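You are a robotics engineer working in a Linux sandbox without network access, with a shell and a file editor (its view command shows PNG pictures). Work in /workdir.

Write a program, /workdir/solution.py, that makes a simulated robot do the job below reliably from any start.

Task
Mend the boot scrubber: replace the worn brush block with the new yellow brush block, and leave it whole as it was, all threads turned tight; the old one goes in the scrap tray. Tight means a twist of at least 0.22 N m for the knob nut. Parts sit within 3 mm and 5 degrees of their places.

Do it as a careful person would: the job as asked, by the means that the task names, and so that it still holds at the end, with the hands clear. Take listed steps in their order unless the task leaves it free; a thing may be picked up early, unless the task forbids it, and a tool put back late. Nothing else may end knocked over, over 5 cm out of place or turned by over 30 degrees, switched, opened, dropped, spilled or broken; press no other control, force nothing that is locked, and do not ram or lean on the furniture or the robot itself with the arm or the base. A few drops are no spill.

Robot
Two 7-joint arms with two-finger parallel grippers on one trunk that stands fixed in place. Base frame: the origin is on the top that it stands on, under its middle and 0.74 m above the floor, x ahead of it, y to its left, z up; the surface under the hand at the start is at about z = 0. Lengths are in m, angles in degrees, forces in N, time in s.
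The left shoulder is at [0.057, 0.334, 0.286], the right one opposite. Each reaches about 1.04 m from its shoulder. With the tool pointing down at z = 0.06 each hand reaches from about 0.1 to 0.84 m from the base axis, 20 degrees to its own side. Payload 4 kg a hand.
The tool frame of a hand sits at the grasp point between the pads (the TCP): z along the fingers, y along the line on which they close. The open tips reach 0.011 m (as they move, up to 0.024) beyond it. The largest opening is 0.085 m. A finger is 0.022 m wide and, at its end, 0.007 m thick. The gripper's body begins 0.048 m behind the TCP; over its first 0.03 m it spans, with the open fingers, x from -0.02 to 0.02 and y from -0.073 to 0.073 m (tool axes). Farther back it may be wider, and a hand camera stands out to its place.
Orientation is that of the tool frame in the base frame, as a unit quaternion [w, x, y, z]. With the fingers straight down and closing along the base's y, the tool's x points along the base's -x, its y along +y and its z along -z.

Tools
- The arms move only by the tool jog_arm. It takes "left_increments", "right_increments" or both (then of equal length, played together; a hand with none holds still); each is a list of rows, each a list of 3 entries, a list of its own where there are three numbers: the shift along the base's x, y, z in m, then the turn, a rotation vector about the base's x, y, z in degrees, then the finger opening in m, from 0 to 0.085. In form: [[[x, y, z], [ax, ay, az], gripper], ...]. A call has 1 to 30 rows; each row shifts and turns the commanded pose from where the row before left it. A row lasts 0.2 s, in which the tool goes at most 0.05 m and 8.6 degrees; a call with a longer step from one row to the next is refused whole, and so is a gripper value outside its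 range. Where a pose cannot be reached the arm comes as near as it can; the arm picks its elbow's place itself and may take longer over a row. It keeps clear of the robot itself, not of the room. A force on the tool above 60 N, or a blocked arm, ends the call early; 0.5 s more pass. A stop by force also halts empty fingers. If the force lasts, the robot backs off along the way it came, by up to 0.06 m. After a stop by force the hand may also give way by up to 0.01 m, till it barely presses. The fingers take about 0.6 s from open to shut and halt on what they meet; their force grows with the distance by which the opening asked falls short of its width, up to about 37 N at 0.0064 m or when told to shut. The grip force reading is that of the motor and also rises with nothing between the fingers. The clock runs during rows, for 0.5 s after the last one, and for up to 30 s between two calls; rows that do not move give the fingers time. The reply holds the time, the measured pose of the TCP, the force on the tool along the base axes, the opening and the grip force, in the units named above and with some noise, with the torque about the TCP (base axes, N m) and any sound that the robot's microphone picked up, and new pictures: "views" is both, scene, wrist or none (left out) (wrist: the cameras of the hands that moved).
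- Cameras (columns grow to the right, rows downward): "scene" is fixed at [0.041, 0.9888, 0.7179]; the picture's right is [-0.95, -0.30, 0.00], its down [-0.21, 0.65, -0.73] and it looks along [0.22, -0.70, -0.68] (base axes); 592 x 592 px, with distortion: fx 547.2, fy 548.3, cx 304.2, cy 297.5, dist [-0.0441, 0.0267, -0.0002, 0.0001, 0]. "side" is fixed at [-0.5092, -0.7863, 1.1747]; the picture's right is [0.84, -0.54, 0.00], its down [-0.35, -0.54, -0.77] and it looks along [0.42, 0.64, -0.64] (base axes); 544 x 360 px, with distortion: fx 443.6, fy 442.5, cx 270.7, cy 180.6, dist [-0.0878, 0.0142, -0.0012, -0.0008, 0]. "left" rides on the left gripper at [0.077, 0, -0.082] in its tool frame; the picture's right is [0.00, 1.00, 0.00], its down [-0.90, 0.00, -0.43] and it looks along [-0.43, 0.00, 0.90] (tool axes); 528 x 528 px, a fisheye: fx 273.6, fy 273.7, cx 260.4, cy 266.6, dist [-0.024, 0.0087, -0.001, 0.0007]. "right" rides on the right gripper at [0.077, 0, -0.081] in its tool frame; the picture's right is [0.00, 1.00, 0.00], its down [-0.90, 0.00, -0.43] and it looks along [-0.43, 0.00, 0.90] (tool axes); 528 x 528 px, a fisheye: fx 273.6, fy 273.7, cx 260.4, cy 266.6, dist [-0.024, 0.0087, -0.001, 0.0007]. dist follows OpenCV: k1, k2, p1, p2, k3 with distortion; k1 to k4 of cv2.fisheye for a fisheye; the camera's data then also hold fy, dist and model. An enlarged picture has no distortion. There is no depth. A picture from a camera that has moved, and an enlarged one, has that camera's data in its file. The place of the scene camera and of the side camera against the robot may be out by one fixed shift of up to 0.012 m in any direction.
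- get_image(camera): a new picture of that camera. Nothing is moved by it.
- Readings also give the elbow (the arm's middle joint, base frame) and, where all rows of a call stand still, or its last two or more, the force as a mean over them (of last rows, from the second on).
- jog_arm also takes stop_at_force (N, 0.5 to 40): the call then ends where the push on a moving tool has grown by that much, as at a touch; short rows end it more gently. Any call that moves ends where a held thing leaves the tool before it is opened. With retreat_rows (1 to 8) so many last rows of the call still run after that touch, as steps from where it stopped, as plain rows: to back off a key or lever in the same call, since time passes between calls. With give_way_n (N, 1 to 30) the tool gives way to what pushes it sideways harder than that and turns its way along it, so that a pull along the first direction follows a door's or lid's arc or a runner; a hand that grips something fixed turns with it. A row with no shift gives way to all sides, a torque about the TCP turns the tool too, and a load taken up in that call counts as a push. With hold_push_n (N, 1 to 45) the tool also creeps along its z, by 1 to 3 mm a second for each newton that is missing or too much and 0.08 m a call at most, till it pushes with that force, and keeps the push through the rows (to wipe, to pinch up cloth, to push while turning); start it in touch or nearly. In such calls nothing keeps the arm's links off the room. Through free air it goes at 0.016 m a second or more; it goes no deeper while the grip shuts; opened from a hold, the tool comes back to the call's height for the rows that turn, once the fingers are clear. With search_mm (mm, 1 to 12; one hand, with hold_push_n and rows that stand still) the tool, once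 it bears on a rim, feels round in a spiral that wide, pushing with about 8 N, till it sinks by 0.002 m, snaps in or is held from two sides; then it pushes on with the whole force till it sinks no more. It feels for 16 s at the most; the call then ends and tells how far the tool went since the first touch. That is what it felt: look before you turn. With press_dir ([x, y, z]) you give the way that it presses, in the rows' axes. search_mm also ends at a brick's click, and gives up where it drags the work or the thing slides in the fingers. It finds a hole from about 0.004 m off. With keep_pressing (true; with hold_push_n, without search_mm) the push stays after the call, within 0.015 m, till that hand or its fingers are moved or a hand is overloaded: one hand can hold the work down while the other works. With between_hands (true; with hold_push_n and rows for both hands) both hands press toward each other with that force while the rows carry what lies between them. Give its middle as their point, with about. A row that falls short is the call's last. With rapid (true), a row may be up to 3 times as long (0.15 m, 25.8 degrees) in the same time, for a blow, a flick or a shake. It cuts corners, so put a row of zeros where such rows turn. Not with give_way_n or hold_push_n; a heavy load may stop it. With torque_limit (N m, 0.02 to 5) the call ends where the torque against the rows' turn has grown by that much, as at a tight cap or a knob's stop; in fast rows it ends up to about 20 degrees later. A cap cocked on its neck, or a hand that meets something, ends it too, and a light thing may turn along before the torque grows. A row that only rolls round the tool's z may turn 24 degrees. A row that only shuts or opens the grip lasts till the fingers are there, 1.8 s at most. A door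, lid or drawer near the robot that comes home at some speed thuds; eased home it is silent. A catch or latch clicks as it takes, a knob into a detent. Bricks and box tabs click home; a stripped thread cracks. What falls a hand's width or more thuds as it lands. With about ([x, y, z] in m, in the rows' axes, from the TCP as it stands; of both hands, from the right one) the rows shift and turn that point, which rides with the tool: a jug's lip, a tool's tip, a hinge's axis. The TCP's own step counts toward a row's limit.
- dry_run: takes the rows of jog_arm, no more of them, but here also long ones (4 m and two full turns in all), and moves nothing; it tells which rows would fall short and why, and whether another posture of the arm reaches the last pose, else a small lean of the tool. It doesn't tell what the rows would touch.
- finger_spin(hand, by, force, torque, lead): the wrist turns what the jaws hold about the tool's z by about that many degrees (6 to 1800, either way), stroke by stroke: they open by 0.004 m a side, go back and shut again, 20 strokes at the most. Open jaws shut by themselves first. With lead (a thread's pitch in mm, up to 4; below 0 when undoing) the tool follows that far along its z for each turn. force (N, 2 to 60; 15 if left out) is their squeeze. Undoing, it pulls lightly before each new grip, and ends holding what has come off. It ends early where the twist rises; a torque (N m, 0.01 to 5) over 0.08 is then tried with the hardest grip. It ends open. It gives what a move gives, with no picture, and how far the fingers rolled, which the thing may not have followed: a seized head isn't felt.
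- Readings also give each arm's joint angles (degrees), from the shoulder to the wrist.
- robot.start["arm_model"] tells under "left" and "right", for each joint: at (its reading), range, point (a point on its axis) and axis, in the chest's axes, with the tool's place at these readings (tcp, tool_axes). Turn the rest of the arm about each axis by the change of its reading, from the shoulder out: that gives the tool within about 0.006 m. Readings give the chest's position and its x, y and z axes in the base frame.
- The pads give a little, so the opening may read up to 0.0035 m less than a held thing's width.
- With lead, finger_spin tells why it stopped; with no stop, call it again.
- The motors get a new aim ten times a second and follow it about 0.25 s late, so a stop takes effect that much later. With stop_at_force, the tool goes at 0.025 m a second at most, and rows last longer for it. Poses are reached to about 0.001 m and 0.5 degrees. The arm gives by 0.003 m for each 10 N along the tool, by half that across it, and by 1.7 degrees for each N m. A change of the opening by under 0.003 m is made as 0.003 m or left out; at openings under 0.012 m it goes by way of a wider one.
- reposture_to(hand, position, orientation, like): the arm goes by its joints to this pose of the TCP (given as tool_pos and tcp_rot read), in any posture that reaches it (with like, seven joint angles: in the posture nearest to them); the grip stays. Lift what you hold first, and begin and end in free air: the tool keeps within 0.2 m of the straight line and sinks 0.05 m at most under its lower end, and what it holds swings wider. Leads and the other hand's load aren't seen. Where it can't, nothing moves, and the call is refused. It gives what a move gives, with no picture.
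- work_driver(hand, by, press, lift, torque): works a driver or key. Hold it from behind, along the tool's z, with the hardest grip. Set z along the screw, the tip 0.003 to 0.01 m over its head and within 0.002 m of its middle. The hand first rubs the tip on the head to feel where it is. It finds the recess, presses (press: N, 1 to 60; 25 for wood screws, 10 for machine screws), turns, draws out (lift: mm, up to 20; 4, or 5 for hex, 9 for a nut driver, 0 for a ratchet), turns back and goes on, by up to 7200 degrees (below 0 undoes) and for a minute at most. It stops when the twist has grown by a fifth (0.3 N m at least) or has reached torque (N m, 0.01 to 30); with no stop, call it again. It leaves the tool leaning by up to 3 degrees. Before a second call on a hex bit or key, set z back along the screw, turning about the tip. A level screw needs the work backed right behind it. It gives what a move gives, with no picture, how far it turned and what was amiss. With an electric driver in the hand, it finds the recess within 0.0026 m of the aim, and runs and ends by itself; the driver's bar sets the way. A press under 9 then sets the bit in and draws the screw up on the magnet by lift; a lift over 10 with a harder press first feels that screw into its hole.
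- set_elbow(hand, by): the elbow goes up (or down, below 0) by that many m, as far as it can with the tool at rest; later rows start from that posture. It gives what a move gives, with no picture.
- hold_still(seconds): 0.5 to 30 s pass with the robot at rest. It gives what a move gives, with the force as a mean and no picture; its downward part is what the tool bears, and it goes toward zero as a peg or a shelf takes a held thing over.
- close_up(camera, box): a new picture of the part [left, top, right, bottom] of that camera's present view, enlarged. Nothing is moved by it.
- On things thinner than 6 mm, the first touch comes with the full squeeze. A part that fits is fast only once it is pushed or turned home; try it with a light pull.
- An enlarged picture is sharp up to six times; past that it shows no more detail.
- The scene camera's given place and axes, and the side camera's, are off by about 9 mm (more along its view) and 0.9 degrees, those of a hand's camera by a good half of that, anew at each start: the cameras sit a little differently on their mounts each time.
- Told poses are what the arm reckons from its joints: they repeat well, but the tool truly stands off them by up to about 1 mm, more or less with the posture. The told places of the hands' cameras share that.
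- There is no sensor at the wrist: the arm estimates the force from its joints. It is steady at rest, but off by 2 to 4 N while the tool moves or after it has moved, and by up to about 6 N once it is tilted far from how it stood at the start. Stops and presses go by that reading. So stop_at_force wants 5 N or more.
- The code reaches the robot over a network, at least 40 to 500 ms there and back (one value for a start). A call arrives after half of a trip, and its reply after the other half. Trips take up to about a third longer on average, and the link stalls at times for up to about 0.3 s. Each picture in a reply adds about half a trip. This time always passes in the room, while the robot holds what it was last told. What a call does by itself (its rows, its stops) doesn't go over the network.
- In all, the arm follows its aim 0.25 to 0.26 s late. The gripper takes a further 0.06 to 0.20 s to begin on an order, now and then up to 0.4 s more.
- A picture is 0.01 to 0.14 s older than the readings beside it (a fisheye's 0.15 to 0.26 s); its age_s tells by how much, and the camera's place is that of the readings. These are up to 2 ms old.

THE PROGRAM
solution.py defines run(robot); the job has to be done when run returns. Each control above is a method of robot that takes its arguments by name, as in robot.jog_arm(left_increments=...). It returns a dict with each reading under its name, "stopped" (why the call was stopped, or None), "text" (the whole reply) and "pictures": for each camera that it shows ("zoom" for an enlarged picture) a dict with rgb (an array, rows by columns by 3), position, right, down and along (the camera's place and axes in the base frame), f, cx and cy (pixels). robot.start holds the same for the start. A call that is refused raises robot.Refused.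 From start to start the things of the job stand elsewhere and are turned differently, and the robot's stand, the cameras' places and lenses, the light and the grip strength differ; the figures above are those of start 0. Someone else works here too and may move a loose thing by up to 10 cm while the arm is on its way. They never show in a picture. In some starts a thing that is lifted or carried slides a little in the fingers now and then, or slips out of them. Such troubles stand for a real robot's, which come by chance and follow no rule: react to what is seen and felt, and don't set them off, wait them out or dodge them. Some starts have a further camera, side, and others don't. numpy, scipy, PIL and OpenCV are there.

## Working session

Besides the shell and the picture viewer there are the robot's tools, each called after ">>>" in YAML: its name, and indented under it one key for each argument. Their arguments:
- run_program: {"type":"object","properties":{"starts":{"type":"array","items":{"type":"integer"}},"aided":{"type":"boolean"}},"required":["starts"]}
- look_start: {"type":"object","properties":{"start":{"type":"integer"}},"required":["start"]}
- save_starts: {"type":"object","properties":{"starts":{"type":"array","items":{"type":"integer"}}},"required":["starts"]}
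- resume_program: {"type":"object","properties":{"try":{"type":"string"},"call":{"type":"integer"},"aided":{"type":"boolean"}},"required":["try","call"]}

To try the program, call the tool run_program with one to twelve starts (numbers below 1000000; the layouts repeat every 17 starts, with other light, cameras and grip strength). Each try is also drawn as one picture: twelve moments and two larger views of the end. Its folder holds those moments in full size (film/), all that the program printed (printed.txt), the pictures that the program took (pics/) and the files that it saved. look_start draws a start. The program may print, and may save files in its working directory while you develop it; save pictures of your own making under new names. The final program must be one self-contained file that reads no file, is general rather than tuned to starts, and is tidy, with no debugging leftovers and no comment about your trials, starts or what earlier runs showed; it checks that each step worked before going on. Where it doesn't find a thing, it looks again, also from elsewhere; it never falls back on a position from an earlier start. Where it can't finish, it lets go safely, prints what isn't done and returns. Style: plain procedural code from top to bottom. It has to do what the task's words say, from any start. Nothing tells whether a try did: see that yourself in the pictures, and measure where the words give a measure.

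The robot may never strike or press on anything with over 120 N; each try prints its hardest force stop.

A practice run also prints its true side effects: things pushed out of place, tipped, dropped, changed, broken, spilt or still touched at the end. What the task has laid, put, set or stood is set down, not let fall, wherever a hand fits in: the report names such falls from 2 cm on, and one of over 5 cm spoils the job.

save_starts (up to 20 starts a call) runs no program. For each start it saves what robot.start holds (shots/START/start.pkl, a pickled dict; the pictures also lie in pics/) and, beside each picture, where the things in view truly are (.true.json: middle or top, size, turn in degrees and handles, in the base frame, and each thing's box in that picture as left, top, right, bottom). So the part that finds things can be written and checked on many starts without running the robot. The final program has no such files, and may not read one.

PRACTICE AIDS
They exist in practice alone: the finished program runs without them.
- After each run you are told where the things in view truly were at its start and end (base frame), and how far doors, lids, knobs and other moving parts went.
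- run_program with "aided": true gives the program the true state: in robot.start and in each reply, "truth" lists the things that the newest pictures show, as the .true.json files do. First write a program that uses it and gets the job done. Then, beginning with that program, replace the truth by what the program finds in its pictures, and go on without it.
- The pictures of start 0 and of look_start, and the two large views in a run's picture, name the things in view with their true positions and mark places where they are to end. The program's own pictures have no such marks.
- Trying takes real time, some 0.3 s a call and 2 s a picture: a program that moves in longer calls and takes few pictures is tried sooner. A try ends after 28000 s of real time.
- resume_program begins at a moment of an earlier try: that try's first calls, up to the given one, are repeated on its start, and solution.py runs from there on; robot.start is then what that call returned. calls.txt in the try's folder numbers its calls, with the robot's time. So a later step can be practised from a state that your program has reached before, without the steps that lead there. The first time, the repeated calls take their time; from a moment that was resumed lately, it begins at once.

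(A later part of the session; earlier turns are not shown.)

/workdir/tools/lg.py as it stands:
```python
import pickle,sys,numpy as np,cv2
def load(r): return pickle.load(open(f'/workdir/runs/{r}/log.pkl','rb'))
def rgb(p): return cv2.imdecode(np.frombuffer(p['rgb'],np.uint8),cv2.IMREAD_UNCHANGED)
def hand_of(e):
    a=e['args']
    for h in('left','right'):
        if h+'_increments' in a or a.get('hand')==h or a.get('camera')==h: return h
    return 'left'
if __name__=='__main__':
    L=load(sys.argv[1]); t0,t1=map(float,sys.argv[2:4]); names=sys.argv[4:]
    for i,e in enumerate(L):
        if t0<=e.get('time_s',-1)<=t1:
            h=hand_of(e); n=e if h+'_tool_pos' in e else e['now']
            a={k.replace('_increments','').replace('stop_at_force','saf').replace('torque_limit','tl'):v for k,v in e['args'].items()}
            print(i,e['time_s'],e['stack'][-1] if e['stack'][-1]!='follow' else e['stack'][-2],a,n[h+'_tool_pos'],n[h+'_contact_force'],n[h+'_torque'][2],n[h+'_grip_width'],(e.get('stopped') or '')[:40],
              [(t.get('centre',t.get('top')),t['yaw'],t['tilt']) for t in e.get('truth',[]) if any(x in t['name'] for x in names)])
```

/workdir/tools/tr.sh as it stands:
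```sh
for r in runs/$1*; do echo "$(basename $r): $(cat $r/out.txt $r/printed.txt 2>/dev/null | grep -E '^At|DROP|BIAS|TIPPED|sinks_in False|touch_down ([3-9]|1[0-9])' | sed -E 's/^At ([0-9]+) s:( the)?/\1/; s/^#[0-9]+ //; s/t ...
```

>>> run_program:
  starts: [84,83,42,86,87,92,91,99,113,102,98,95]
  aided: true

```text
start 84: the program ran to its end; ended at 1195 s after 622 calls; force stops 0; side effects: none; picture: runs/018_start84/film.png
truly, at the start (base frame, m): scrubber base middle [0.231, -0.023, 0.021], turned -43.0 degrees; yellow brush block middle [0.258, 0.005, 0.029], turned -43.0 degrees; yellow brush block middle [0.226, -0.301, 0.022], turned 131.0 degrees; clamp frame middle [0.231, -0.023, 0.048], turned -43.0 degrees; knob nut middle [0.142, 0.06, 0.045], turned -43.0 degrees; knob nut middle [0.32, -0.107, 0.045], turned -43.0 degrees; worn brush block middle [0.204, -0.052, 0.029], turned -43.0 degrees; scrap tray top [0.26, 0.295, 0.004], turned -90.0 degrees; leaflet middle [0.578, -0.152, 0.133], turned -85.0 degrees; scrap tray middle [0.26, 0.295, 0.018], turned -90.0 degrees
truly, at the end (base frame, m): scrubber base middle [0.231, -0.023, 0.021], turned -43.0 degrees; yellow brush block middle [0.257, 0.005, 0.029], turned -43.0 degrees; yellow brush block middle [0.204, -0.053, 0.029], turned 137.0 degrees; clamp frame middle [0.231, -0.024, 0.048], turned -43.0 degrees; knob nut middle [0.142, 0.06, 0.045], turned 13.0 degrees; knob nut middle [0.32, -0.107, 0.045], turned -33.0 degrees; worn brush block middle [0.26, 0.299, 0.026], turned -90.0 degrees; scrap tray top [0.26, 0.295, 0.004], turned -90.0 degrees; repair log book middle [0.32, -0.635, 0.009], turned -93.0 degrees
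The scrubber is mended.

start 83: the program ran to its end; ended at 1331 s after 775 calls; force stops 0; side effects: none; picture: runs/018_start83/film.png
truly, at the start (base frame, m): scrubber base middle [0.236, 0.276, 0.021], turned -89.0 degrees; yellow brush block middle [0.275, 0.277, 0.029], turned -89.0 degrees; yellow brush block middle [0.21, 0.004, 0.022], turned 158.0 degrees; clamp frame middle [0.236, 0.276, 0.048], turned -89.0 degrees; knob nut middle [0.233, 0.398, 0.045], turned -89.0 degrees; knob nut middle [0.239, 0.154, 0.045], turned -89.0 degrees; worn brush block middle [0.197, 0.275, 0.029], turned -89.0 degrees; scrap tray top [0.21, 0.645, 0.004], turned -90.0 degrees; leaflet middle [0.512, 0.256, 0.133], turned -76.0 degrees; scrap tray middle [0.21, 0.645, 0.018], turned -90.0 degrees; repair log book middle [0.27, -0.285, 0.009], turned -93.0 degrees
truly, at the end (base frame, m): scrubber base middle [0.235, 0.275, 0.021], turned -89.0 degrees; yellow brush block middle [0.274, 0.276, 0.029], turned -89.0 degrees; yellow brush block middle [0.196, 0.275, 0.029], turned -89.0 degrees; clamp frame middle [0.235, 0.275, 0.048], turned -89.0 degrees; knob nut middle [0.233, 0.397, 0.045], turned -107.0 degrees; knob nut middle [0.238, 0.153, 0.045], turned -83.0 degrees; worn brush block middle [0.215, 0.646, 0.026], turned 90.0 degrees; scrap tray top [0.21, 0.645, 0.004], turned -90.0 degrees; scrap tray middle [0.21, 0.645, 0.018], turned -90.0 degrees
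The scrubber is mended.

start 42: the program ran to its end; ended at 1218 s after 611 calls; force stops 0; side effects: none; picture: runs/018_start42/film.png
truly, at the start (base frame, m): scrubber base middle [0.184, -0.064, 0.021], turned -74.0 degrees; yellow brush block middle [0.222, -0.053, 0.029], turned -74.0 degrees; yellow brush block middle [0.219, -0.405, 0.022], turned -141.0 degrees; clamp frame middle [0.184, -0.064, 0.048], turned -74.0 degrees; knob nut middle [0.151, 0.053, 0.045], turned -74.0 degrees; knob nut middle [0.218, -0.181, 0.045], turned -74.0 degrees; worn brush block middle [0.147, -0.075, 0.029], turned -74.0 degrees; scrap tray top [0.26, 0.295, 0.004], turned -90.0 degrees; leaflet middle [0.555, -0.201, 0.133], turned -94.0 degrees
truly, at the end (base frame, m): scrubber base middle [0.184, -0.064, 0.021], turned -74.0 degrees; yellow brush block middle [0.222, -0.053, 0.029], turned -74.0 degrees; yellow brush block middle [0.147, -0.075, 0.029], turned -74.0 degrees; clamp frame middle [0.184, -0.065, 0.048], turned -74.0 degrees; knob nut middle [0.151, 0.053, 0.045], turned -49.0 degrees; knob nut middle [0.218, -0.181, 0.045], turned -12.0 degrees; worn brush block middle [0.261, 0.299, 0.026], turned -90.0 degrees; scrap tray top [0.26, 0.295, 0.004], turned -90.0 degrees; repair log book middle [0.32, -0.635, 0.009], turned -93.0 degrees
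The scrubber is mended.

start 86: the program ran to its end; ended at 1009 s after 642 calls; force stops 0; side effects: none; picture: runs/018_start86/film.png
truly, at the start (base frame, m): scrubber base middle [0.361, 0.063, 0.021], turned 167.0 degrees; yellow brush block middle [0.352, 0.025, 0.029], turned 167.0 degrees; yellow brush block middle [0.058, 0.153, 0.022], turned 94.0 degrees; clamp frame middle [0.361, 0.063, 0.048], turned 167.0 degrees; knob nut middle [0.479, 0.035, 0.045], turned 167.0 degrees; knob nut middle [0.242, 0.091, 0.045], turned 167.0 degrees; worn brush block middle [0.37, 0.101, 0.029], turned 167.0 degrees; scrap tray top [0.745, 0.09, 0.004], turned 180.0 degrees; leaflet middle [0.368, -0.216, 0.133], turned 169.0 degrees
truly, at the end (base frame, m): scrubber base middle [0.361, 0.065, 0.021], turned 166.0 degrees; yellow brush block middle [0.351, 0.027, 0.029], turned 166.0 degrees; yellow brush block middle [0.37, 0.103, 0.029], turned -13.0 degrees; clamp frame middle [0.361, 0.065, 0.048], turned 166.0 degrees; knob nut middle [0.479, 0.036, 0.045], turned 151.0 degrees; knob nut middle [0.242, 0.093, 0.045], turned -140.0 degrees; worn brush block middle [0.747, 0.09, 0.026], turned 180.0 degrees; scrap tray top [0.745, 0.09, 0.004], turned 180.0 degrees; recorder lid middle [0.075, -0.77, 0.021], turned 0.0 degrees; leaflet middle [0.38, -0.536, 0.133], turned 0.0 degrees; recorder case middle [0.35, -0.922, 0.025], turned 0.0 degrees; cell board middle [0.085, -0.935, 0.011], turned 0.0 degrees
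The scrubber is mended.

start 87: the program ran to its end; ended at 1232 s after 627 calls; force stops 0; side effects: none; picture: runs/018_start87/film.png
truly, at the start (base frame, m): scrubber base middle [0.292, 0.323, 0.021], turned -114.0 degrees; yellow brush block middle [0.327, 0.307, 0.029], turned -114.0 degrees; yellow brush block middle [0.175, -0.046, 0.022], turned 147.0 degrees; clamp frame middle [0.292, 0.323, 0.048], turned -114.0 degrees; knob nut middle [0.342, 0.435, 0.045], turned -114.0 degrees; knob nut middle [0.242, 0.212, 0.045], turned -114.0 degrees; worn brush block middle [0.256, 0.339, 0.029], turned -114.0 degrees; scrap tray top [0.26, 0.645, 0.004], turned -90.0 degrees; scrap tray middle [0.26, 0.645, 0.018], turned -90.0 degrees; leaflet middle [0.612, 0.243, 0.133], turned -87.0 degrees; repair log book middle [0.32, -0.285, 0.009], turned -93.0 degrees
truly, at the end (base frame, m): scrubber base middle [0.292, 0.323, 0.021], turned -114.0 degrees; yellow brush block middle [0.327, 0.307, 0.029], turned -114.0 degrees; yellow brush block middle [0.256, 0.339, 0.029], turned -115.0 degrees; clamp frame middle [0.291, 0.324, 0.048], turned -114.0 degrees; knob nut middle [0.342, 0.435, 0.045], turned -89.0 degrees; knob nut middle [0.241, 0.212, 0.045], turned -71.0 degrees; worn brush block middle [0.262, 0.648, 0.026], turned -90.0 degrees; scrap tray top [0.26, 0.645, 0.004], turned -90.0 degrees; scrap tray middle [0.26, 0.645, 0.018], turned -90.0 degrees
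The scrubber is mended.

start 92: the program ran to its end; ended at 1450 s after 728 calls; force stops 0; side effects: none; picture: runs/018_start92/film.png
truly, at the start (base frame, m): scrubber base middle [0.192, -0.09, 0.021], turned -101.0 degrees; yellow brush block middle [0.23, -0.098, 0.029], turned -101.0 degrees; yellow brush block middle [0.253, -0.403, 0.022], turned -17.0 degrees; clamp frame middle [0.192, -0.09, 0.048], turned -101.0 degrees; knob nut middle [0.215, 0.029, 0.045], turned -101.0 degrees; knob nut middle [0.168, -0.21, 0.045], turned -101.0 degrees; worn brush block middle [0.153, -0.083, 0.029], turned -101.0 degrees; scrap tray top [0.21, 0.245, 0.004], turned -90.0 degrees; leaflet middle [0.52, -0.062, 0.133], turned -83.0 degrees; leaflet middle [0.836, -0.12, 0.133], turned 90.0 degrees; repair log book middle [0.27, -0.685, 0.009], turned -93.0 degrees
truly, at the end (base frame, m): scrubber base middle [0.192, -0.09, 0.021], turned -101.0 degrees; yellow brush block middle [0.229, -0.098, 0.029], turned -101.0 degrees; yellow brush block middle [0.153, -0.082, 0.029], turned 79.0 degrees; clamp frame middle [0.191, -0.091, 0.048], turned -101.0 degrees; knob nut middle [0.215, 0.03, 0.045], turned -124.0 degrees; knob nut middle [0.168, -0.21, 0.045], turned -150.0 degrees; worn brush block middle [0.211, 0.246, 0.026], turned -90.0 degrees; scrap tray top [0.21, 0.245, 0.004], turned -90.0 degrees; repair log book middle [0.27, -0.685, 0.009], turned -93.0 degrees
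The scrubber is mended.

start 91: the program ran to its end; ended at 1167 s after 627 calls; force stops 0; side effects: none; picture: runs/018_start91/film.png
truly, at the start (base frame, m): scrubber base middle [0.188, 0.032, 0.021], turned -91.0 degrees; yellow brush block middle [0.227, 0.031, 0.029], turned -91.0 degrees; yellow brush block middle [0.36, -0.361, 0.022], turned 149.0 degrees; clamp frame middle [0.188, 0.032, 0.048], turned -91.0 degrees; knob nut middle [0.19, 0.154, 0.045], turned -91.0 degrees; knob nut middle [0.187, -0.09, 0.045], turned -91.0 degrees; worn brush block middle [0.149, 0.032, 0.029], turned -91.0 degrees; scrap tray top [0.26, 0.395, 0.004], turned -90.0 degrees; leaflet middle [0.596, -0.115, 0.133], turned -92.0 degrees; scrap tray middle [0.26, 0.395, 0.018], turned -90.0 degrees
truly, at the end (base frame, m): scrubber base middle [0.188, 0.032, 0.021], turned -91.0 degrees; yellow brush block middle [0.226, 0.031, 0.029], turned -91.0 degrees; yellow brush block middle [0.149, 0.033, 0.029], turned -91.0 degrees; clamp frame middle [0.188, 0.033, 0.048], turned -91.0 degrees; knob nut middle [0.19, 0.154, 0.045], turned 122.0 degrees; knob nut middle [0.186, -0.09, 0.045], turned -46.0 degrees; worn brush block middle [0.259, 0.401, 0.026], turned -90.0 degrees; scrap tray top [0.26, 0.395, 0.004], turned -90.0 degrees; repair log book middle [0.32, -0.535, 0.009], turned -93.0 degrees
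The scrubber is mended.

start 99: the program ran to its end; ended at 1384 s after 702 calls; force stops 0; side effects: none; picture: runs/018_start99/film.png
truly, at the start (base frame, m): scrubber base middle [0.211, 0.129, 0.021], turned -97.0 degrees; yellow brush block middle [0.25, 0.124, 0.029], turned -97.0 degrees; yellow brush block middle [0.169, -0.142, 0.022], turned 40.0 degrees; clamp frame middle [0.211, 0.129, 0.048], turned -97.0 degrees; knob nut middle [0.227, 0.25, 0.045], turned -97.0 degrees; knob nut middle [0.196, 0.008, 0.045], turned -97.0 degrees; worn brush block middle [0.173, 0.134, 0.029], turned -97.0 degrees; scrap tray top [0.21, 0.545, 0.004], turned -90.0 degrees; leaflet middle [0.505, 0.24, 0.133], turned -78.0 degrees; scrap tray middle [0.21, 0.545, 0.018], turned -90.0 degrees
truly, at the end (base frame, m): scrubber base middle [0.212, 0.129, 0.021], turned -97.0 degrees; yellow brush block middle [0.25, 0.124, 0.029], turned -97.0 degrees; yellow brush block middle [0.173, 0.134, 0.029], turned 83.0 degrees; clamp frame middle [0.211, 0.13, 0.048], turned -97.0 degrees; knob nut middle [0.227, 0.25, 0.045], turned -145.0 degrees; knob nut middle [0.197, 0.008, 0.045], turned 71.0 degrees; worn brush block middle [0.211, 0.547, 0.026], turned 90.0 degrees; scrap tray top [0.21, 0.545, 0.004], turned -90.0 degrees; scrap tray middle [0.21, 0.545, 0.018], turned -90.0 degrees
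The scrubber is mended.

start 113: the program ran to its end; ended at 1503 s after 693 calls; force stops 0; side effects: none; picture: runs/018_start113/film.png
truly, at the start (base frame, m): scrubber base middle [0.256, 0.32, 0.021], turned -66.0 degrees; yellow brush block middle [0.292, 0.335, 0.029], turned -66.0 degrees; yellow brush block middle [0.126, -0.016, 0.022], turned 71.0 degrees; clamp frame middle [0.256, 0.32, 0.048], turned -66.0 degrees; knob nut middle [0.207, 0.432, 0.045], turned -66.0 degrees; knob nut middle [0.304, 0.208, 0.045], turned -66.0 degrees; worn brush block middle [0.22, 0.304, 0.029], turned -66.0 degrees; scrap tray top [0.31, 0.645, 0.004], turned -90.0 degrees; leaflet middle [0.541, 0.361, 0.133], turned -88.0 degrees; scrap tray middle [0.31, 0.645, 0.018], turned -90.0 degrees; repair log book middle [0.37, -0.285, 0.009], turned -93.0 degrees
truly, at the end (base frame, m): scrubber base middle [0.253, 0.317, 0.021], turned -68.0 degrees; yellow brush block middle [0.289, 0.332, 0.029], turned -68.0 degrees; yellow brush block middle [0.217, 0.302, 0.029], turned 112.0 degrees; clamp frame middle [0.252, 0.318, 0.048], turned -68.0 degrees; knob nut middle [0.207, 0.43, 0.045], turned -112.0 degrees; knob nut middle [0.299, 0.205, 0.045], turned 5.0 degrees; worn brush block middle [0.309, 0.648, 0.026], turned 90.0 degrees; scrap tray top [0.31, 0.645, 0.004], turned -90.0 degrees; scrap tray middle [0.31, 0.645, 0.018], turned -90.0 degrees
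The scrubber is mended.

start 102: the program ran to its end; ended at 1189 s after 634 calls; force stops 0; side effects: none; picture: runs/018_start102/film.png
truly, at the start (base frame, m): scrubber base middle [0.254, 0.218, 0.021], turned -91.0 degrees; yellow brush block middle [0.293, 0.217, 0.029], turned -91.0 degrees; yellow brush block middle [0.173, -0.063, 0.022], turned -10.0 degrees; clamp frame middle [0.254, 0.218, 0.048], turned -91.0 degrees; knob nut middle [0.256, 0.34, 0.045], turned -91.0 degrees; knob nut middle [0.252, 0.096, 0.045], turned -91.0 degrees; worn brush block middle [0.215, 0.219, 0.029], turned -91.0 degrees; scrap tray top [0.21, 0.595, 0.004], turned -90.0 degrees; leaflet middle [0.544, 0.233, 0.133], turned -94.0 degrees; scrap tray middle [0.21, 0.595, 0.018], turned -90.0 degrees
truly, at the end (base frame, m): scrubber base middle [0.253, 0.218, 0.021], turned -91.0 degrees; yellow brush block middle [0.292, 0.217, 0.029], turned -91.0 degrees; yellow brush block middle [0.214, 0.219, 0.029], turned 89.0 degrees; clamp frame middle [0.253, 0.218, 0.048], turned -91.0 degrees; knob nut middle [0.256, 0.34, 0.045], turned -83.0 degrees; knob nut middle [0.25, 0.096, 0.045], turned 14.0 degrees; worn brush block middle [0.213, 0.596, 0.026], turned 90.0 degrees; scrap tray top [0.21, 0.595, 0.004], turned -90.0 degrees; scrap tray middle [0.21, 0.595, 0.018], turned -90.0 degrees
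The scrubber is mended.

start 98: the program ran to its end; ended at 987 s after 569 calls; force stops 0; side effects: none; picture: runs/018_start98/film.png
truly, at the start (base frame, m): scrubber base middle [0.403, 0.169, 0.021], turned 169.0 degrees; yellow brush block middle [0.396, 0.131, 0.029], turned 169.0 degrees; yellow brush block middle [0.11, -0.036, 0.022], turned -73.0 degrees; clamp frame middle [0.403, 0.169, 0.048], turned 169.0 degrees; knob nut middle [0.523, 0.147, 0.045], turned 169.0 degrees; knob nut middle [0.283, 0.192, 0.045], turned 169.0 degrees; worn brush block middle [0.41, 0.208, 0.029], turned 169.0 degrees; scrap tray top [0.745, 0.09, 0.004], turned 180.0 degrees; leaflet middle [0.479, -0.23, 0.133], turned -165.0 degrees; scrap tray middle [0.745, 0.09, 0.018], turned 180.0 degrees
truly, at the end (base frame, m): scrubber base middle [0.403, 0.169, 0.021], turned 169.0 degrees; yellow brush block middle [0.396, 0.132, 0.029], turned 169.0 degrees; yellow brush block middle [0.411, 0.207, 0.029], turned -11.0 degrees; clamp frame middle [0.404, 0.169, 0.048], turned 169.0 degrees; knob nut middle [0.523, 0.147, 0.045], turned 169.0 degrees; knob nut middle [0.283, 0.192, 0.045], turned -123.0 degrees; worn brush block middle [0.747, 0.088, 0.026], turned 180.0 degrees; scrap tray top [0.745, 0.09, 0.004], turned 180.0 degrees; recorder lid middle [0.075, -0.77, 0.021], turned 0.0 degrees; leaflet middle [0.38, -0.536, 0.133], turned 0.0 degrees; recorder case middle [0.35, -0.922, 0.025], turned 0.0 degrees; cell board middle [0.085, -0.935, 0.011], turned 0.0 degrees
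The scrubber is mended.

start 95: the program ran to its end; ended at 1024 s after 592 calls; force stops 0; side effects: none; picture: runs/018_start95/film.png
truly, at the start (base frame, m): scrubber base middle [0.214, -0.097, 0.021], turned -83.0 degrees; yellow brush block middle [0.253, -0.092, 0.029], turned -83.0 degrees; yellow brush block middle [0.264, -0.368, 0.022], turned 149.0 degrees; clamp frame middle [0.214, -0.097, 0.048], turned -83.0 degrees; knob nut middle [0.199, 0.024, 0.045], turned -83.0 degrees; knob nut middle [0.229, -0.218, 0.045], turned -83.0 degrees; worn brush block middle [0.176, -0.101, 0.029], turned -83.0 degrees; scrap tray top [0.26, 0.295, 0.004], turned -90.0 degrees; leaflet middle [0.575, 0.023, 0.133], turned -72.0 degrees; scrap tray middle [0.26, 0.295, 0.018], turned -90.0 degrees
truly, at the end (base frame, m): scrubber base middle [0.214, -0.097, 0.021], turned -83.0 degrees; yellow brush block middle [0.252, -0.092, 0.029], turned -83.0 degrees; yellow brush block middle [0.175, -0.101, 0.029], turned -83.0 degrees; clamp frame middle [0.213, -0.096, 0.048], turned -83.0 degrees; knob nut middle [0.199, 0.024, 0.045], turned -74.0 degrees; knob nut middle [0.229, -0.218, 0.045], turned -61.0 degrees; worn brush block middle [0.26, 0.3, 0.026], turned -89.0 degrees; scrap tray top [0.26, 0.295, 0.004], turned -90.0 degrees; repair log book middle [0.32, -0.635, 0.009], turned -93.0 degrees
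The scrubber is mended.
```

```bash
cd /workdir && bash tools/tr.sh 018 2>&1 | cut -c1-200 | head -80; python3 tools/tq3.py 018 2>&1 | cut -c1-200 | head -40
```

```text
018_start102: 
018_start113: 668re is no room for the hand at the new block.|848 fingers have no hold of the N2.|877 N2 NW
018_start42: 540 left hand has no free way.
018_start83: 608 worn block hangs by its bristles.
018_start84: 481s TD 6.5|534 new block hangs by its bristles.
018_start86: DROP to bristles worn block|383 worn block hangs by its bristles.|419 worn block has moved.|435 worn block NW
018_start87: DROP to bristles new block|512 new block hangs by its bristles.|604s TD 6.1|645 frame has slipped.|673 frame NW
018_start91: DROP N1|183 N1 has slipped.|213 N1 NW|274s TD 5.0|493re is no room for the hand at the worn block.|517re is no room for the hand at the worn block.
018_start92: DROP to bristles worn block|557 worn block hangs by its bristles.|DROP to bristles new block|702 new block hangs by its bristles.
018_start95: 
018_start98: 
018_start99: DROP N2|352 N2 has slipped.|377 N2 NW|400 N2 NW|630 new block hangs by its bristles.|679 new block has moved.|703 new block NW
02 fir 44.85..45.04 -> 44.58..44.66 n=2235 max2235 | sec 44.85..45.04 -> 44.60..44.68 n=2227 max2227 |
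13 fir 44.85..44.95 -> 44.55..44.70 n=2220 max2220 | sec 44.85..45.04 -> 44.64..44.71 n=2222 max2222 |
42 fir 44.82..45.07 -> 44.55..44.79 n=2229 max2229 | sec 44.85..45.04 -> 44.63..44.72 n=2217 max2217 |
83 fir 44.85..44.89 -> 44.64..44.70 n=2223 max2225 | sec 44.84..45.03 -> 44.62..44.70 n=2222 max2222 |
84 fir 44.82..45.08 -> 44.56..44.64 n=2239 max2239 | sec 44.85..45.04 -> 44.63..44.71 n=2220 max2220 |
86 fir 44.86..45.05 -> 44.55..44.64 n=2238 max2238 | sec 44.85..45.04 -> 44.61..44.69 n=2225 max2225 |
87 fir 44.85..45.04 -> 44.54..44.62 n=2247 max2247 | sec 44.84..45.03 -> 44.67..44.85 n=2231 max2231 |
91 fir 44.85..45.04 -> 44.58..44.66 n=2235 max2236 | sec 44.85..45.04 -> 44.62..44.70 n=2221 max2221 |
92 fir 44.84..45.04 -> 44.56..44.64 n=2240 max2240 | sec 44.84..44.89 -> 44.64..44.65 n=2225 max2225 |
95 fir 44.85..45.04 -> 44.56..44.65 n=2237 max2237 | sec 44.85..45.03 -> 44.60..44.68 n=2227 max2227 |
98 fir 44.85..45.04 -> 44.57..44.66 n=2232 max2232 | sec 44.85..45.04 -> 44.63..44.71 n=2219 max2219 |
99 fir 44.77..44.87 -> 44.54..44.62 n=2243 max2243 | sec 44.82..45.08 -> 44.63..44.88 n=2203 max2203 |
```

```bash
cd /workdir && bash tools/mk.sh final && wc solution.py && cat src/a_head.py src/b_plan.py
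```

```text
1329 solution.py
 1329  8036 62030 solution.py
"""Mend the boot scrubber: nuts off, frame off, change the worn brush block, frame on, nuts tight.

Poses are 4 x 4 matrices in the base frame. A thing's own frame lies in the middle of its underside,
with x along its length. Lengths are in m, angles in degrees.
"""
import itertools

import cv2
import numpy as np
from scipy import ndimage
from scipy.optimize import least_squares
from scipy.spatial.transform import Rotation

# The parts.
SIZE = {"base": (0.300, 0.170, 0.007), "block": (0.180, 0.050, 0.044), "frame": (0.276, 0.132, 0.046),
        "nut": (0.033, 0.033, 0.032), "tray": (0.240, 0.140, 0.035)}
BULK = {"base": [SIZE["base"], (0.184, 0.132, 0.052), (0.26, 0.02, 0.041)],     # plate, blocks, studs
        "frame": [(0.276, 0.132, 0.004), (0.146, 0.02, 0.046)]}     # bars, fin
KIND = {"base": "base", "tray": "tray", "frame": "frame", "worn block": "block", "new block": "block",
        "first nut": "nut", "second nut": "nut"}
NUTS = ("first nut", "second nut")
STUD_X = 0.122
SEAT_Y, SEAT_Z, FRAME_Z, NUT_Z, TRAY_FLOOR = 0.039, 0.007, 0.025, 0.029, 0.004
LEAD, THREAD = 0.00125 / 360, 0.0075    # a nut's travel for each degree, and from the thread's start to its seat
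TIGHT = 0.55    # N m; well over what is asked, since the arm only estimates the twist

# How each kind is gripped: its width there, the height of the pads on it, the opening round it.
WIDTH = {"block": 0.050, "frame": 0.008, "nut": 0.033}
PAD_Z = {"block": 0.014, "frame": 0.038, "nut": 0.018}
OPENING = {"block": 0.062, "frame": 0.026, "nut": 0.046}
WIDE = 0.085
BRISTLES = 0.047    # fingers that are shut farther on a block hold only its bristles

# The heights over its place at which each kind is clear of the scrubber, and at which it meets its guides.
HOVER = {"block": 0.06, "frame": 0.048, "nut": 0.036}
MOUTH = {"block": 0.007, "frame": 0.016, "nut": 0.005}
ATTEMPTS = 10

# The robot.
HANDS = ("left", "right")
SIDE = {"left": 1, "right": -1}
WRIST = 0.3095
UPPER_ARM, FOREARM = 0.4208, 0.3144
NEAREST, FARTHEST = 0.252, 0.727
MOST_BEND, MOST_LEAN = 113, 41
LEANS = (0, -8, 8, -15, 15, -22, 22, -30, 30)
WIDE_LEANS = (41, 48, 56, 68, 81, 95, 110, 140, 160, 180)   # against the axis of a nut that has fallen over
HAND_BALLS = np.array([[0, 0.045, -0.06, 0.025], [0, -0.045, -0.06, 0.025], [0, 0, -0.11, 0.047],
                       [0, 0, -0.17, 0.05], [0, 0, -0.24, 0.05], [0, 0, -0.31, 0.06],
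                       [0.085, 0, -0.097, 0.025], [-0.052, 0, -0.10, 0.03],
                       [0.06, 0.03, -0.16, 0.028], [0.06, -0.03, -0.16, 0.028]])
MAST = [((0, 0, 0), (0, 0, 0.04), 0.05), ((-0.085, 0, 0.115), (0.05, 0, 0.115), 0.028),
        ((-0.01, 0, 0.12), (-0.2, 0, 0.9), 0.018)]
HIGH = 0.37

# Where the hands look at the bench from: bearing (outward) and radius from the shoulder.
LOOKOUTS = [(70, 0.41), (22, 0.42), (-20, 0.56), (-64, 0.41)]
MORE_LOOKOUTS = [(48, 0.50), (0, 0.44), (-42, 0.42), (-56, 0.52)]

# The map of the bench.
CELL = 0.004
MAP_X, MAP_Y = np.arange(-0.16, 1.06, CELL), np.arange(-1.0, 1.0, CELL)
TALL = 0.28

now = {}        # the newest readings
aim = {}        # hand -> commanded pose
jaws = {}       # hand -> commanded opening
shoulder = {}   # hand -> place of its shoulder
things = {}     # name -> pose where it last rested
held = {}       # hand -> (name, pose of the tool in that thing's frame)
fitted = set()  # names of the parts that are on the scrubber
tried = []      # (hand, lean) of the grips taken so far in the present step
room = {}       # maps of the bench
told_mount = {}     # hand -> pose of its camera in the tool's frame, as the robot tells it
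mount = {}      # hand -> the same, as measured
bench_colour = {}   # hand -> the bench's colour in its camera


class Trouble(Exception):
    """A step did not work."""


# ---------------------------------------------------------------- poses

def wrap(angle, period=360):
    return (angle + period / 2) % period - period / 2


def make_pose(position=(0, 0, 0), turn=(0, 0, 0)):
    pose = np.eye(4)
    pose[:3, :3] = cv2.Rodrigues(np.radians(np.array(turn, float)))[0]
    pose[:3, 3] = position
    return pose


def flat(x=0.0, y=0.0, z=0.0, yaw=0.0):
    return make_pose((x, y, z), (0, 0, yaw))


def inverse(pose):
    return np.linalg.inv(pose)


def apply(pose, points):
    return np.asarray(points, float) @ pose[:3, :3].T + pose[:3, 3]


def moved(model, pose):
    return [(inside, outside, apply(pose, solid)) for inside, outside, solid in model]


def raised(pose, by):
    return flat(z=by) @ pose


def turn_of(pose):
    return Rotation.from_matrix(pose[:3, :3]).as_rotvec(degrees=True)


def yaw_of(pose):
    return np.degrees(np.arctan2(pose[1, 0], pose[0, 0]))


def closing_yaw(tool):
    """The yaw of a tool that leans about the line on which it closes."""
    return np.degrees(np.arctan2(tool[0, 1], -tool[1, 1]))


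def tilt_of(pose):
    return np.degrees(np.arccos(np.clip(pose[2, 2], -1, 1)))


def apart(a, b):
    return np.linalg.norm(a[:2, 3] - b[:2, 3])


def differ(a, b, distance, angle):
    return apart(a, b) > distance or np.linalg.norm(turn_of(inverse(a) @ b)) > angle


def level(pose, z):
    return flat(*pose[:2, 3], z, yaw_of(pose))


def box(xs, ys, zs):
    return np.array(list(itertools.product(xs, ys, zs)), float)


def drum(radius, zs):
    return np.array([(radius * np.cos(a), radius * np.sin(a), z) for a in np.radians(range(0, 360, 6)) for z in zs])


def grid(xs, ys, z=0.0):
    return np.stack([*np.meshgrid(xs, ys, indexing="ij"), np.full((len(xs), len(ys)), z)], -1)


def tool_pose(hand):
    w, x, y, z = now[hand + "_tcp_rot"]
    return make_pose(now[hand + "_tool_pos"], Rotation.from_quat([x, y, z, w]).as_rotvec(degrees=True))


DOWN = make_pose(turn=(180, 0, 0))


def finger_tips(opening):
    """How far the finger tips reach beyond the TCP."""
    return np.sqrt(0.057 ** 2 - (opening / 2 - 0.0063) ** 2) - 0.0327


def grip_on(kind, yaw=0.0, lean=0.0, along=0.0):
    """The tool's pose in the frame of a thing that it grips. It leans about the line on which it closes."""
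    corner = max(0.011 * abs(np.sin(np.radians(lean))) - 0.01 * (1 - np.cos(np.radians(lean))), -0.003)
    pads = flat(along, 0, PAD_Z[kind] + corner, yaw)
    return pads @ DOWN @ make_pose(turn=(0, lean, 0)) @ flat(z=0.01 - finger_tips(WIDTH[kind]))


def lies_over(name, points, margin=0.0):
    """Whether all the points lie over a thing."""
    return (np.abs(apply(inverse(things[name]), points)[..., :2]) < np.array(SIZE[name][:2]) / 2 + margin).all()


def place_of(name):
    """Where a part belongs on the scrubber. The base's y points to the side of the worn block."""
    local = {"first nut": flat(STUD_X, 0, NUT_Z), "second nut": flat(-STUD_X, 0, NUT_Z), "frame": flat(z=FRAME_Z),
             "worn block": flat(0, SEAT_Y, SEAT_Z), "new block": flat(0, SEAT_Y, SEAT_Z)}
    return things["base"] @ local[name]


# ---------------------------------------------------------------- reach and room

def arm_state(hand, pose):
    """A tool pose as bearing and radius of the wrist, height, roll against the bearing, and tilt."""
    wrist = pose[:3, 3] - WRIST * pose[:3, 2] - shoulder[hand]
    bearing = np.degrees(np.arctan2(wrist[1], wrist[0]))
    yaw = closing_yaw(pose)
    tilt = turn_of(inverse(flat(yaw=yaw) @ DOWN) @ pose)
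    return np.array([bearing, np.hypot(wrist[0], wrist[1]), pose[2, 3], wrap(yaw - bearing), *tilt])


def state_pose(hand, state):
    bearing, radius, height, roll = state[:4]
    pose = flat(yaw=bearing + roll) @ DOWN @ make_pose(turn=state[4:])
    wrist = shoulder[hand][:2] + radius * np.array([np.cos(np.radians(bearing)), np.sin(np.radians(bearing))])
    pose[:3, 3] = [*(wrist + WRIST * pose[:2, 2]), height]
    return pose


def arm_shape(hand, pose):
    """The wrist's distance from the shoulder, the upper arm's lean and the wrist's bend, with the elbow up."""
    wrist = pose[:3, 3] - WRIST * pose[:3, 2] - shoulder[hand]
    stretch = np.linalg.norm(wrist)
    cosine = (UPPER_ARM ** 2 + stretch ** 2 - FOREARM ** 2) / (2 * UPPER_ARM * stretch)
    upper = np.arccos(wrist[2] / stretch) - np.arccos(min(cosine, 1))
    forearm = wrist - UPPER_ARM * np.array([*(np.sin(upper) * wrist[:2] / np.hypot(*wrist[:2])), np.cos(upper)])
    return stretch, np.degrees(upper), np.degrees(np.arccos(np.clip(forearm @ pose[:3, 2] / FOREARM, -1, 1)))


def on_map(layer, points):
    points = np.asarray(points)
    rows = np.clip(np.rint((points[..., 0] - MAP_X[0]) / CELL).astype(int), 0, len(MAP_X) - 1)
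    columns = np.clip(np.rint((points[..., 1] - MAP_Y[0]) / CELL).astype(int), 0, len(MAP_Y) - 1)
    return layer[rows, columns]


def hand_room(hand, pose):
    """The gap between the hand and the tall things: the mast, the arms' feet and what stands on the bench."""
    centres, radii = apply(pose, HAND_BALLS[:, :3]), HAND_BALLS[:, 3]
    return (tall_gap(hand, centres) - radii).min()


def tall_gap(hand, points):
    gap = np.hypot(on_map(room["to tall"], points), np.maximum(points[:, 2] - TALL, 0))
    feet = [((*shoulder[h][:2], 0), (*shoulder[h][:2], 0.3 if h == hand else 0.7), 0.052) for h in HANDS]
    for start, end, radius in MAST + feet:
        start, axis = np.array(start), np.subtract(end, start)
        share = np.clip((points - start) @ axis / (axis @ axis), 0, 1)
        gap = np.minimum(gap, np.linalg.norm(points - start - share[:, None] * axis, axis=1) - radius)
    return gap


def low_gap(points, without=()):
    """The distance of points from the things of the job."""
    boxes = [(pose, size) for name, pose in things.items() if name not in without
             for size in BULK.get(name, [SIZE[KIND[name]]])]
    gap = np.full(len(points), 1.0)
    for pose, size in boxes:
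        half = np.array(size) / 2
        outside = np.abs(apply(inverse(pose), points) - [0, 0, half[2]]) - half
        gap = np.minimum(gap, np.linalg.norm(np.maximum(outside, 0), axis=1))
    return gap


def underside(kind):
    length, width, _ = SIZE[kind]
    return np.array([(x, y, 0) for x in np.linspace(-length / 2, length / 2, int(length / 0.025) + 2)
                     for y in np.linspace(-width / 2, width / 2, int(width / 0.025) + 2)])


def strain(hand, pose):
    """How awkward a tool pose is for an arm; infinite where it cannot go there."""
    stretch, upper, bend = arm_shape(hand, pose)
    if not NEAREST < stretch < FARTHEST or upper < 5 or bend > MOST_BEND:   # An upright upper arm may flip over.
        return np.inf
    bearing, radius, _, roll, sideways, lean, _ = arm_state(hand, pose)
    if radius < 0.16 or abs(bearing) > 125 or abs(roll) > 150.5 or abs(sideways) > 5 or abs(lean) > MOST_LEAN + 3:
        return np.inf
    gap, centres = hand_room(hand, pose), apply(pose, HAND_BALLS[:, :3])
    if gap < 0.006 or (np.minimum(centres[:, 2], low_gap(centres)) < HAND_BALLS[:, 3]).any():
        return np.inf
    return (max(0, 0.03 - gap) * 120 + max(0, 0.285 - stretch) * 80 + max(0, stretch - 0.68) * 45
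            + max(0, 12 - upper) / 6 + (roll / 110) ** 4)


def column_strain(hand, pose, height):
    """The strain of coming down on a pose from above."""
    low = strain(hand, pose)
    return low if low == np.inf else max(low, *(strain(hand, raised(pose, height * s)) for s in (0.5, 1)))


def overhead(hand, pose):
    """The pose straight above another from which the hand's camera sees the most."""
    return min((raised(pose, height) for height in (0.14, 0.11, 0.08, 0.06)),
               key=lambda above: (strain(hand, above) - 10 * above[2, 3], above[2, 3]))


def detours(hand, goal):
    """Ways to a goal, the shortest first: straight, or by a swing at another radius, height or roll."""
    first, last = arm_state(hand, aim[hand]), arm_state(hand, goal)
    low = min(first[2], last[2])
    scale, ways = [np.radians(max(first[1], last[1])), 1, 1, 0.003, 0.003, 0.003, 0.003], []
    for lift, ramp, *swing_at in itertools.product((0, 0.015, 0.03, 0.045, 0.06, 0.09, 0.14), (0.3, 0),
                                                   (np.nan, 0.24, 0.27, 0.3, 0.33, 0.37, 0.42, 0.5, 0.6),
                                                   (np.nan, low, HIGH), (np.nan, 0, -80, 80)):
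        corners = first + np.outer([0, ramp, 1 - ramp, 1], last - first)
        corners[1:3, 1:4] = np.where(np.isnan(swing_at), corners[1:3, 1:4], swing_at)
        corners[:, 2] = np.maximum(corners[:, 2], low + lift)
        lengths = np.linalg.norm(np.diff(corners, axis=0) * scale, axis=1)
        ways.append((lengths.sum() / 2 + lift + 3 * corners[:, 2].max() * (hand in held), corners, lengths))
    for cost, corners, lengths in sorted(ways, key=lambda way: way[0]):
        states = np.vstack([corners[:1]] + [np.linspace(start, end, int(length / 0.024) + 2)[1:]
                                            for start, end, length in zip(corners, corners[1:], lengths)])
        ceiling = (shoulder[hand][2] - WRIST * np.cos(np.radians(states[:, 5]))
                   + np.sqrt(np.maximum(FARTHEST ** 2 - states[:, 1] ** 2, 0)))
        states[:, 2] = np.minimum(states[:, 2], ceiling)
        yield cost, states


def route(hand, goal):
    """Poses that lead round the arm's foot to the goal, no higher than the things on the way ask for."""
    span = max(jaws[hand], now[hand + "_grip_width"]) / 2 + 0.01
    low_points, without = box((-0.011, 0.011), (-span, 0, span), (0.024,)), ()
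    if hand in held:
        name, grip = held[hand]
        low_points, without = np.vstack([low_points, apply(inverse(grip), underside(KIND[name]))]), (name,)

    def room_at(pose):
        return min(hand_room(hand, pose), tall_gap(hand, apply(pose, low_points)).min())

    wanted = min(0.037, room_at(aim[hand]), room_at(goal)) - 0.002
    least_upper, best = min(4, arm_shape(hand, aim[hand])[1] - 1), (np.inf, None)
    for cost, states in detours(hand, goal):
        if cost >= best[0]:
            break
        tightest = 0
        for state in np.vstack([states[start::7] for start in (0, 4, 2, 6, 1, 3, 5)]):
            pose = state_pose(hand, state)
            stretch, upper, bend = arm_shape(hand, pose)
            gap, below = room_at(pose), low_gap(apply(pose, low_points), without).min()
            tightest = max(tightest, 8 * (wanted - gap), 0.015 * (11 - upper), 20 * (0.022 - below))
            if (cost + tightest >= best[0] or not NEAREST - 0.004 < stretch < FARTHEST + 0.003 or upper < least_upper
                    or bend > MOST_BEND + 2 or gap < min(0.004, wanted) or below < 0.013):
                break
        else:
            best = (cost + tightest, states)
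    if best[1] is None:
        raise Trouble(f"the {hand} hand has no free way")
    return [state_pose(hand, state) for state in best[1]] + [goal]


def grips(kind):
    """The ways to grip a kind of thing: cost, lean and grip."""
    yaws = range(0, 360, 30) if kind == "nut" else (0, 180)
    alongs = (0, -0.02, 0.02, -0.038, 0.038) if kind == "block" else (0,)
    leans = LEANS + tuple(side * lean for lean in WIDE_LEANS for side in (-1, 1) if kind == "nut")
    return [(abs(lean) / 6 + abs(along) * 70, abs(lean), grip_on(kind, yaw, lean, along))
            for yaw, lean, along in itertools.product(yaws, leans, alongs)]


def way_to_take(name, goals=()):
    """The hand, lean and grip that best take a thing where it lies, if possible such that they reach one of the goals."""
    kind, best = KIND[name], (np.inf, None)
    fingers = np.vstack(finger_solids(OPENING[kind]))
    for (cost, lean, grip), hand in itertools.product(sorted(grips(kind), key=lambda way: way[0]), HANDS):
        pose = things[name] @ grip
        cost += tried.count((hand, lean))
        if name not in fitted:
            cost += 500 * max(0, 0.008 - low_gap(apply(pose, fingers), (name,)).min())
        if cost < best[0]:
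            cost += column_strain(hand, pose, 0.08) + 0.3 * is_resting(hand)
        if goals and cost < best[0]:
            cost += min(50, *(column_strain(hand, goal @ grip, HOVER[kind]) for goal in goals))
        if cost < best[0]:
            best = (cost, (hand, lean, grip))
    if best[1] is None:
        raise Trouble(f"no hand can take the {name}")
    return best[1]


def free_spot(name, hand, ways, for_both=False):
    """A bare place on the bench, near the hand, at which it can hold a thing in each of some ways."""
    kind, source = KIND[name], aim[hand] @ inverse(ways[0])
    spots = np.array([(x, y, 0) for x in np.arange(0.08, 0.8, 0.02) for y in np.arange(-0.8, 0.8, 0.02)])
    radii = {h: np.linalg.norm(spots[:, :2] - shoulder[h][:2], axis=1) for h in HANDS}
    costs = 10 * np.linalg.norm(spots[:, :2] - source[:2, 3], axis=1)
    for h in HANDS if for_both else (hand,):
        costs += (200 if for_both else 20) * np.maximum(0, np.abs(radii[h] - 0.47) - 0.15)
    costs += 30 * np.maximum(0, 0.22 - spots[:, 0])
    usable = (on_map(room["to foreign"], spots) > SIZE[kind][1] / 2 + 0.02) & (low_gap(spots, (name,)) > 0.04)
    outline, best = underside(kind), (np.inf, None)
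    for index in sorted(np.flatnonzero(usable), key=costs.__getitem__):
        if costs[index] > best[0]:
            break
        for turn in (0, -20, 20, -45, 45, -70, 70, -90, 90, -120, 120):
            spot = flat(*spots[index], yaw_of(source) + turn)
            points = apply(spot, outline)
            margin = min(on_map(room["to foreign"], points).min(), low_gap(points, (name,)).min(),
                         tall_gap(hand, points + [0, 0, 0.1]).min())
            if margin > (0.035 if kind == "nut" else 0.02):
                cost = (costs[index] + abs(turn) / 200 + 60 * max(0, 0.04 - margin)
                        + sum(column_strain(hand, spot @ grip, 0.12) for grip in ways))
                if cost < best[0]:
                    best = (cost, spot)
    if best[1] is None:
        raise Trouble(f"there is no room for the {name}")
    return best[1]


def sector(name):
    """(hand, lean, lowest yaw, highest yaw) of the strokes that turn a nut on its stud."""
    axis, best = flat(*place_of(name)[:3, 3]), (np.inf, None)
    for hand, lean in itertools.product(HANDS, LEANS):
        yaws = arm_state(hand, axis @ DOWN)[0] + np.arange(-150, 151, 15)
        strains = [column_strain(hand, axis @ grip_on("nut", yaw, lean), 0.05) for yaw in yaws]
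        for low, high in itertools.combinations(range(len(yaws)), 2):
            if 3 <= high - low <= 14:
                cost = abs(lean) / 4 + max(strains[low:high + 1]) + 60 / (high - low)
                if cost < best[0]:
                    best = (cost, (hand, lean, yaws[low], yaws[high]))
    if best[1] is None:
        raise Trouble(f"no hand can turn the {name}")
    return best[1]
```

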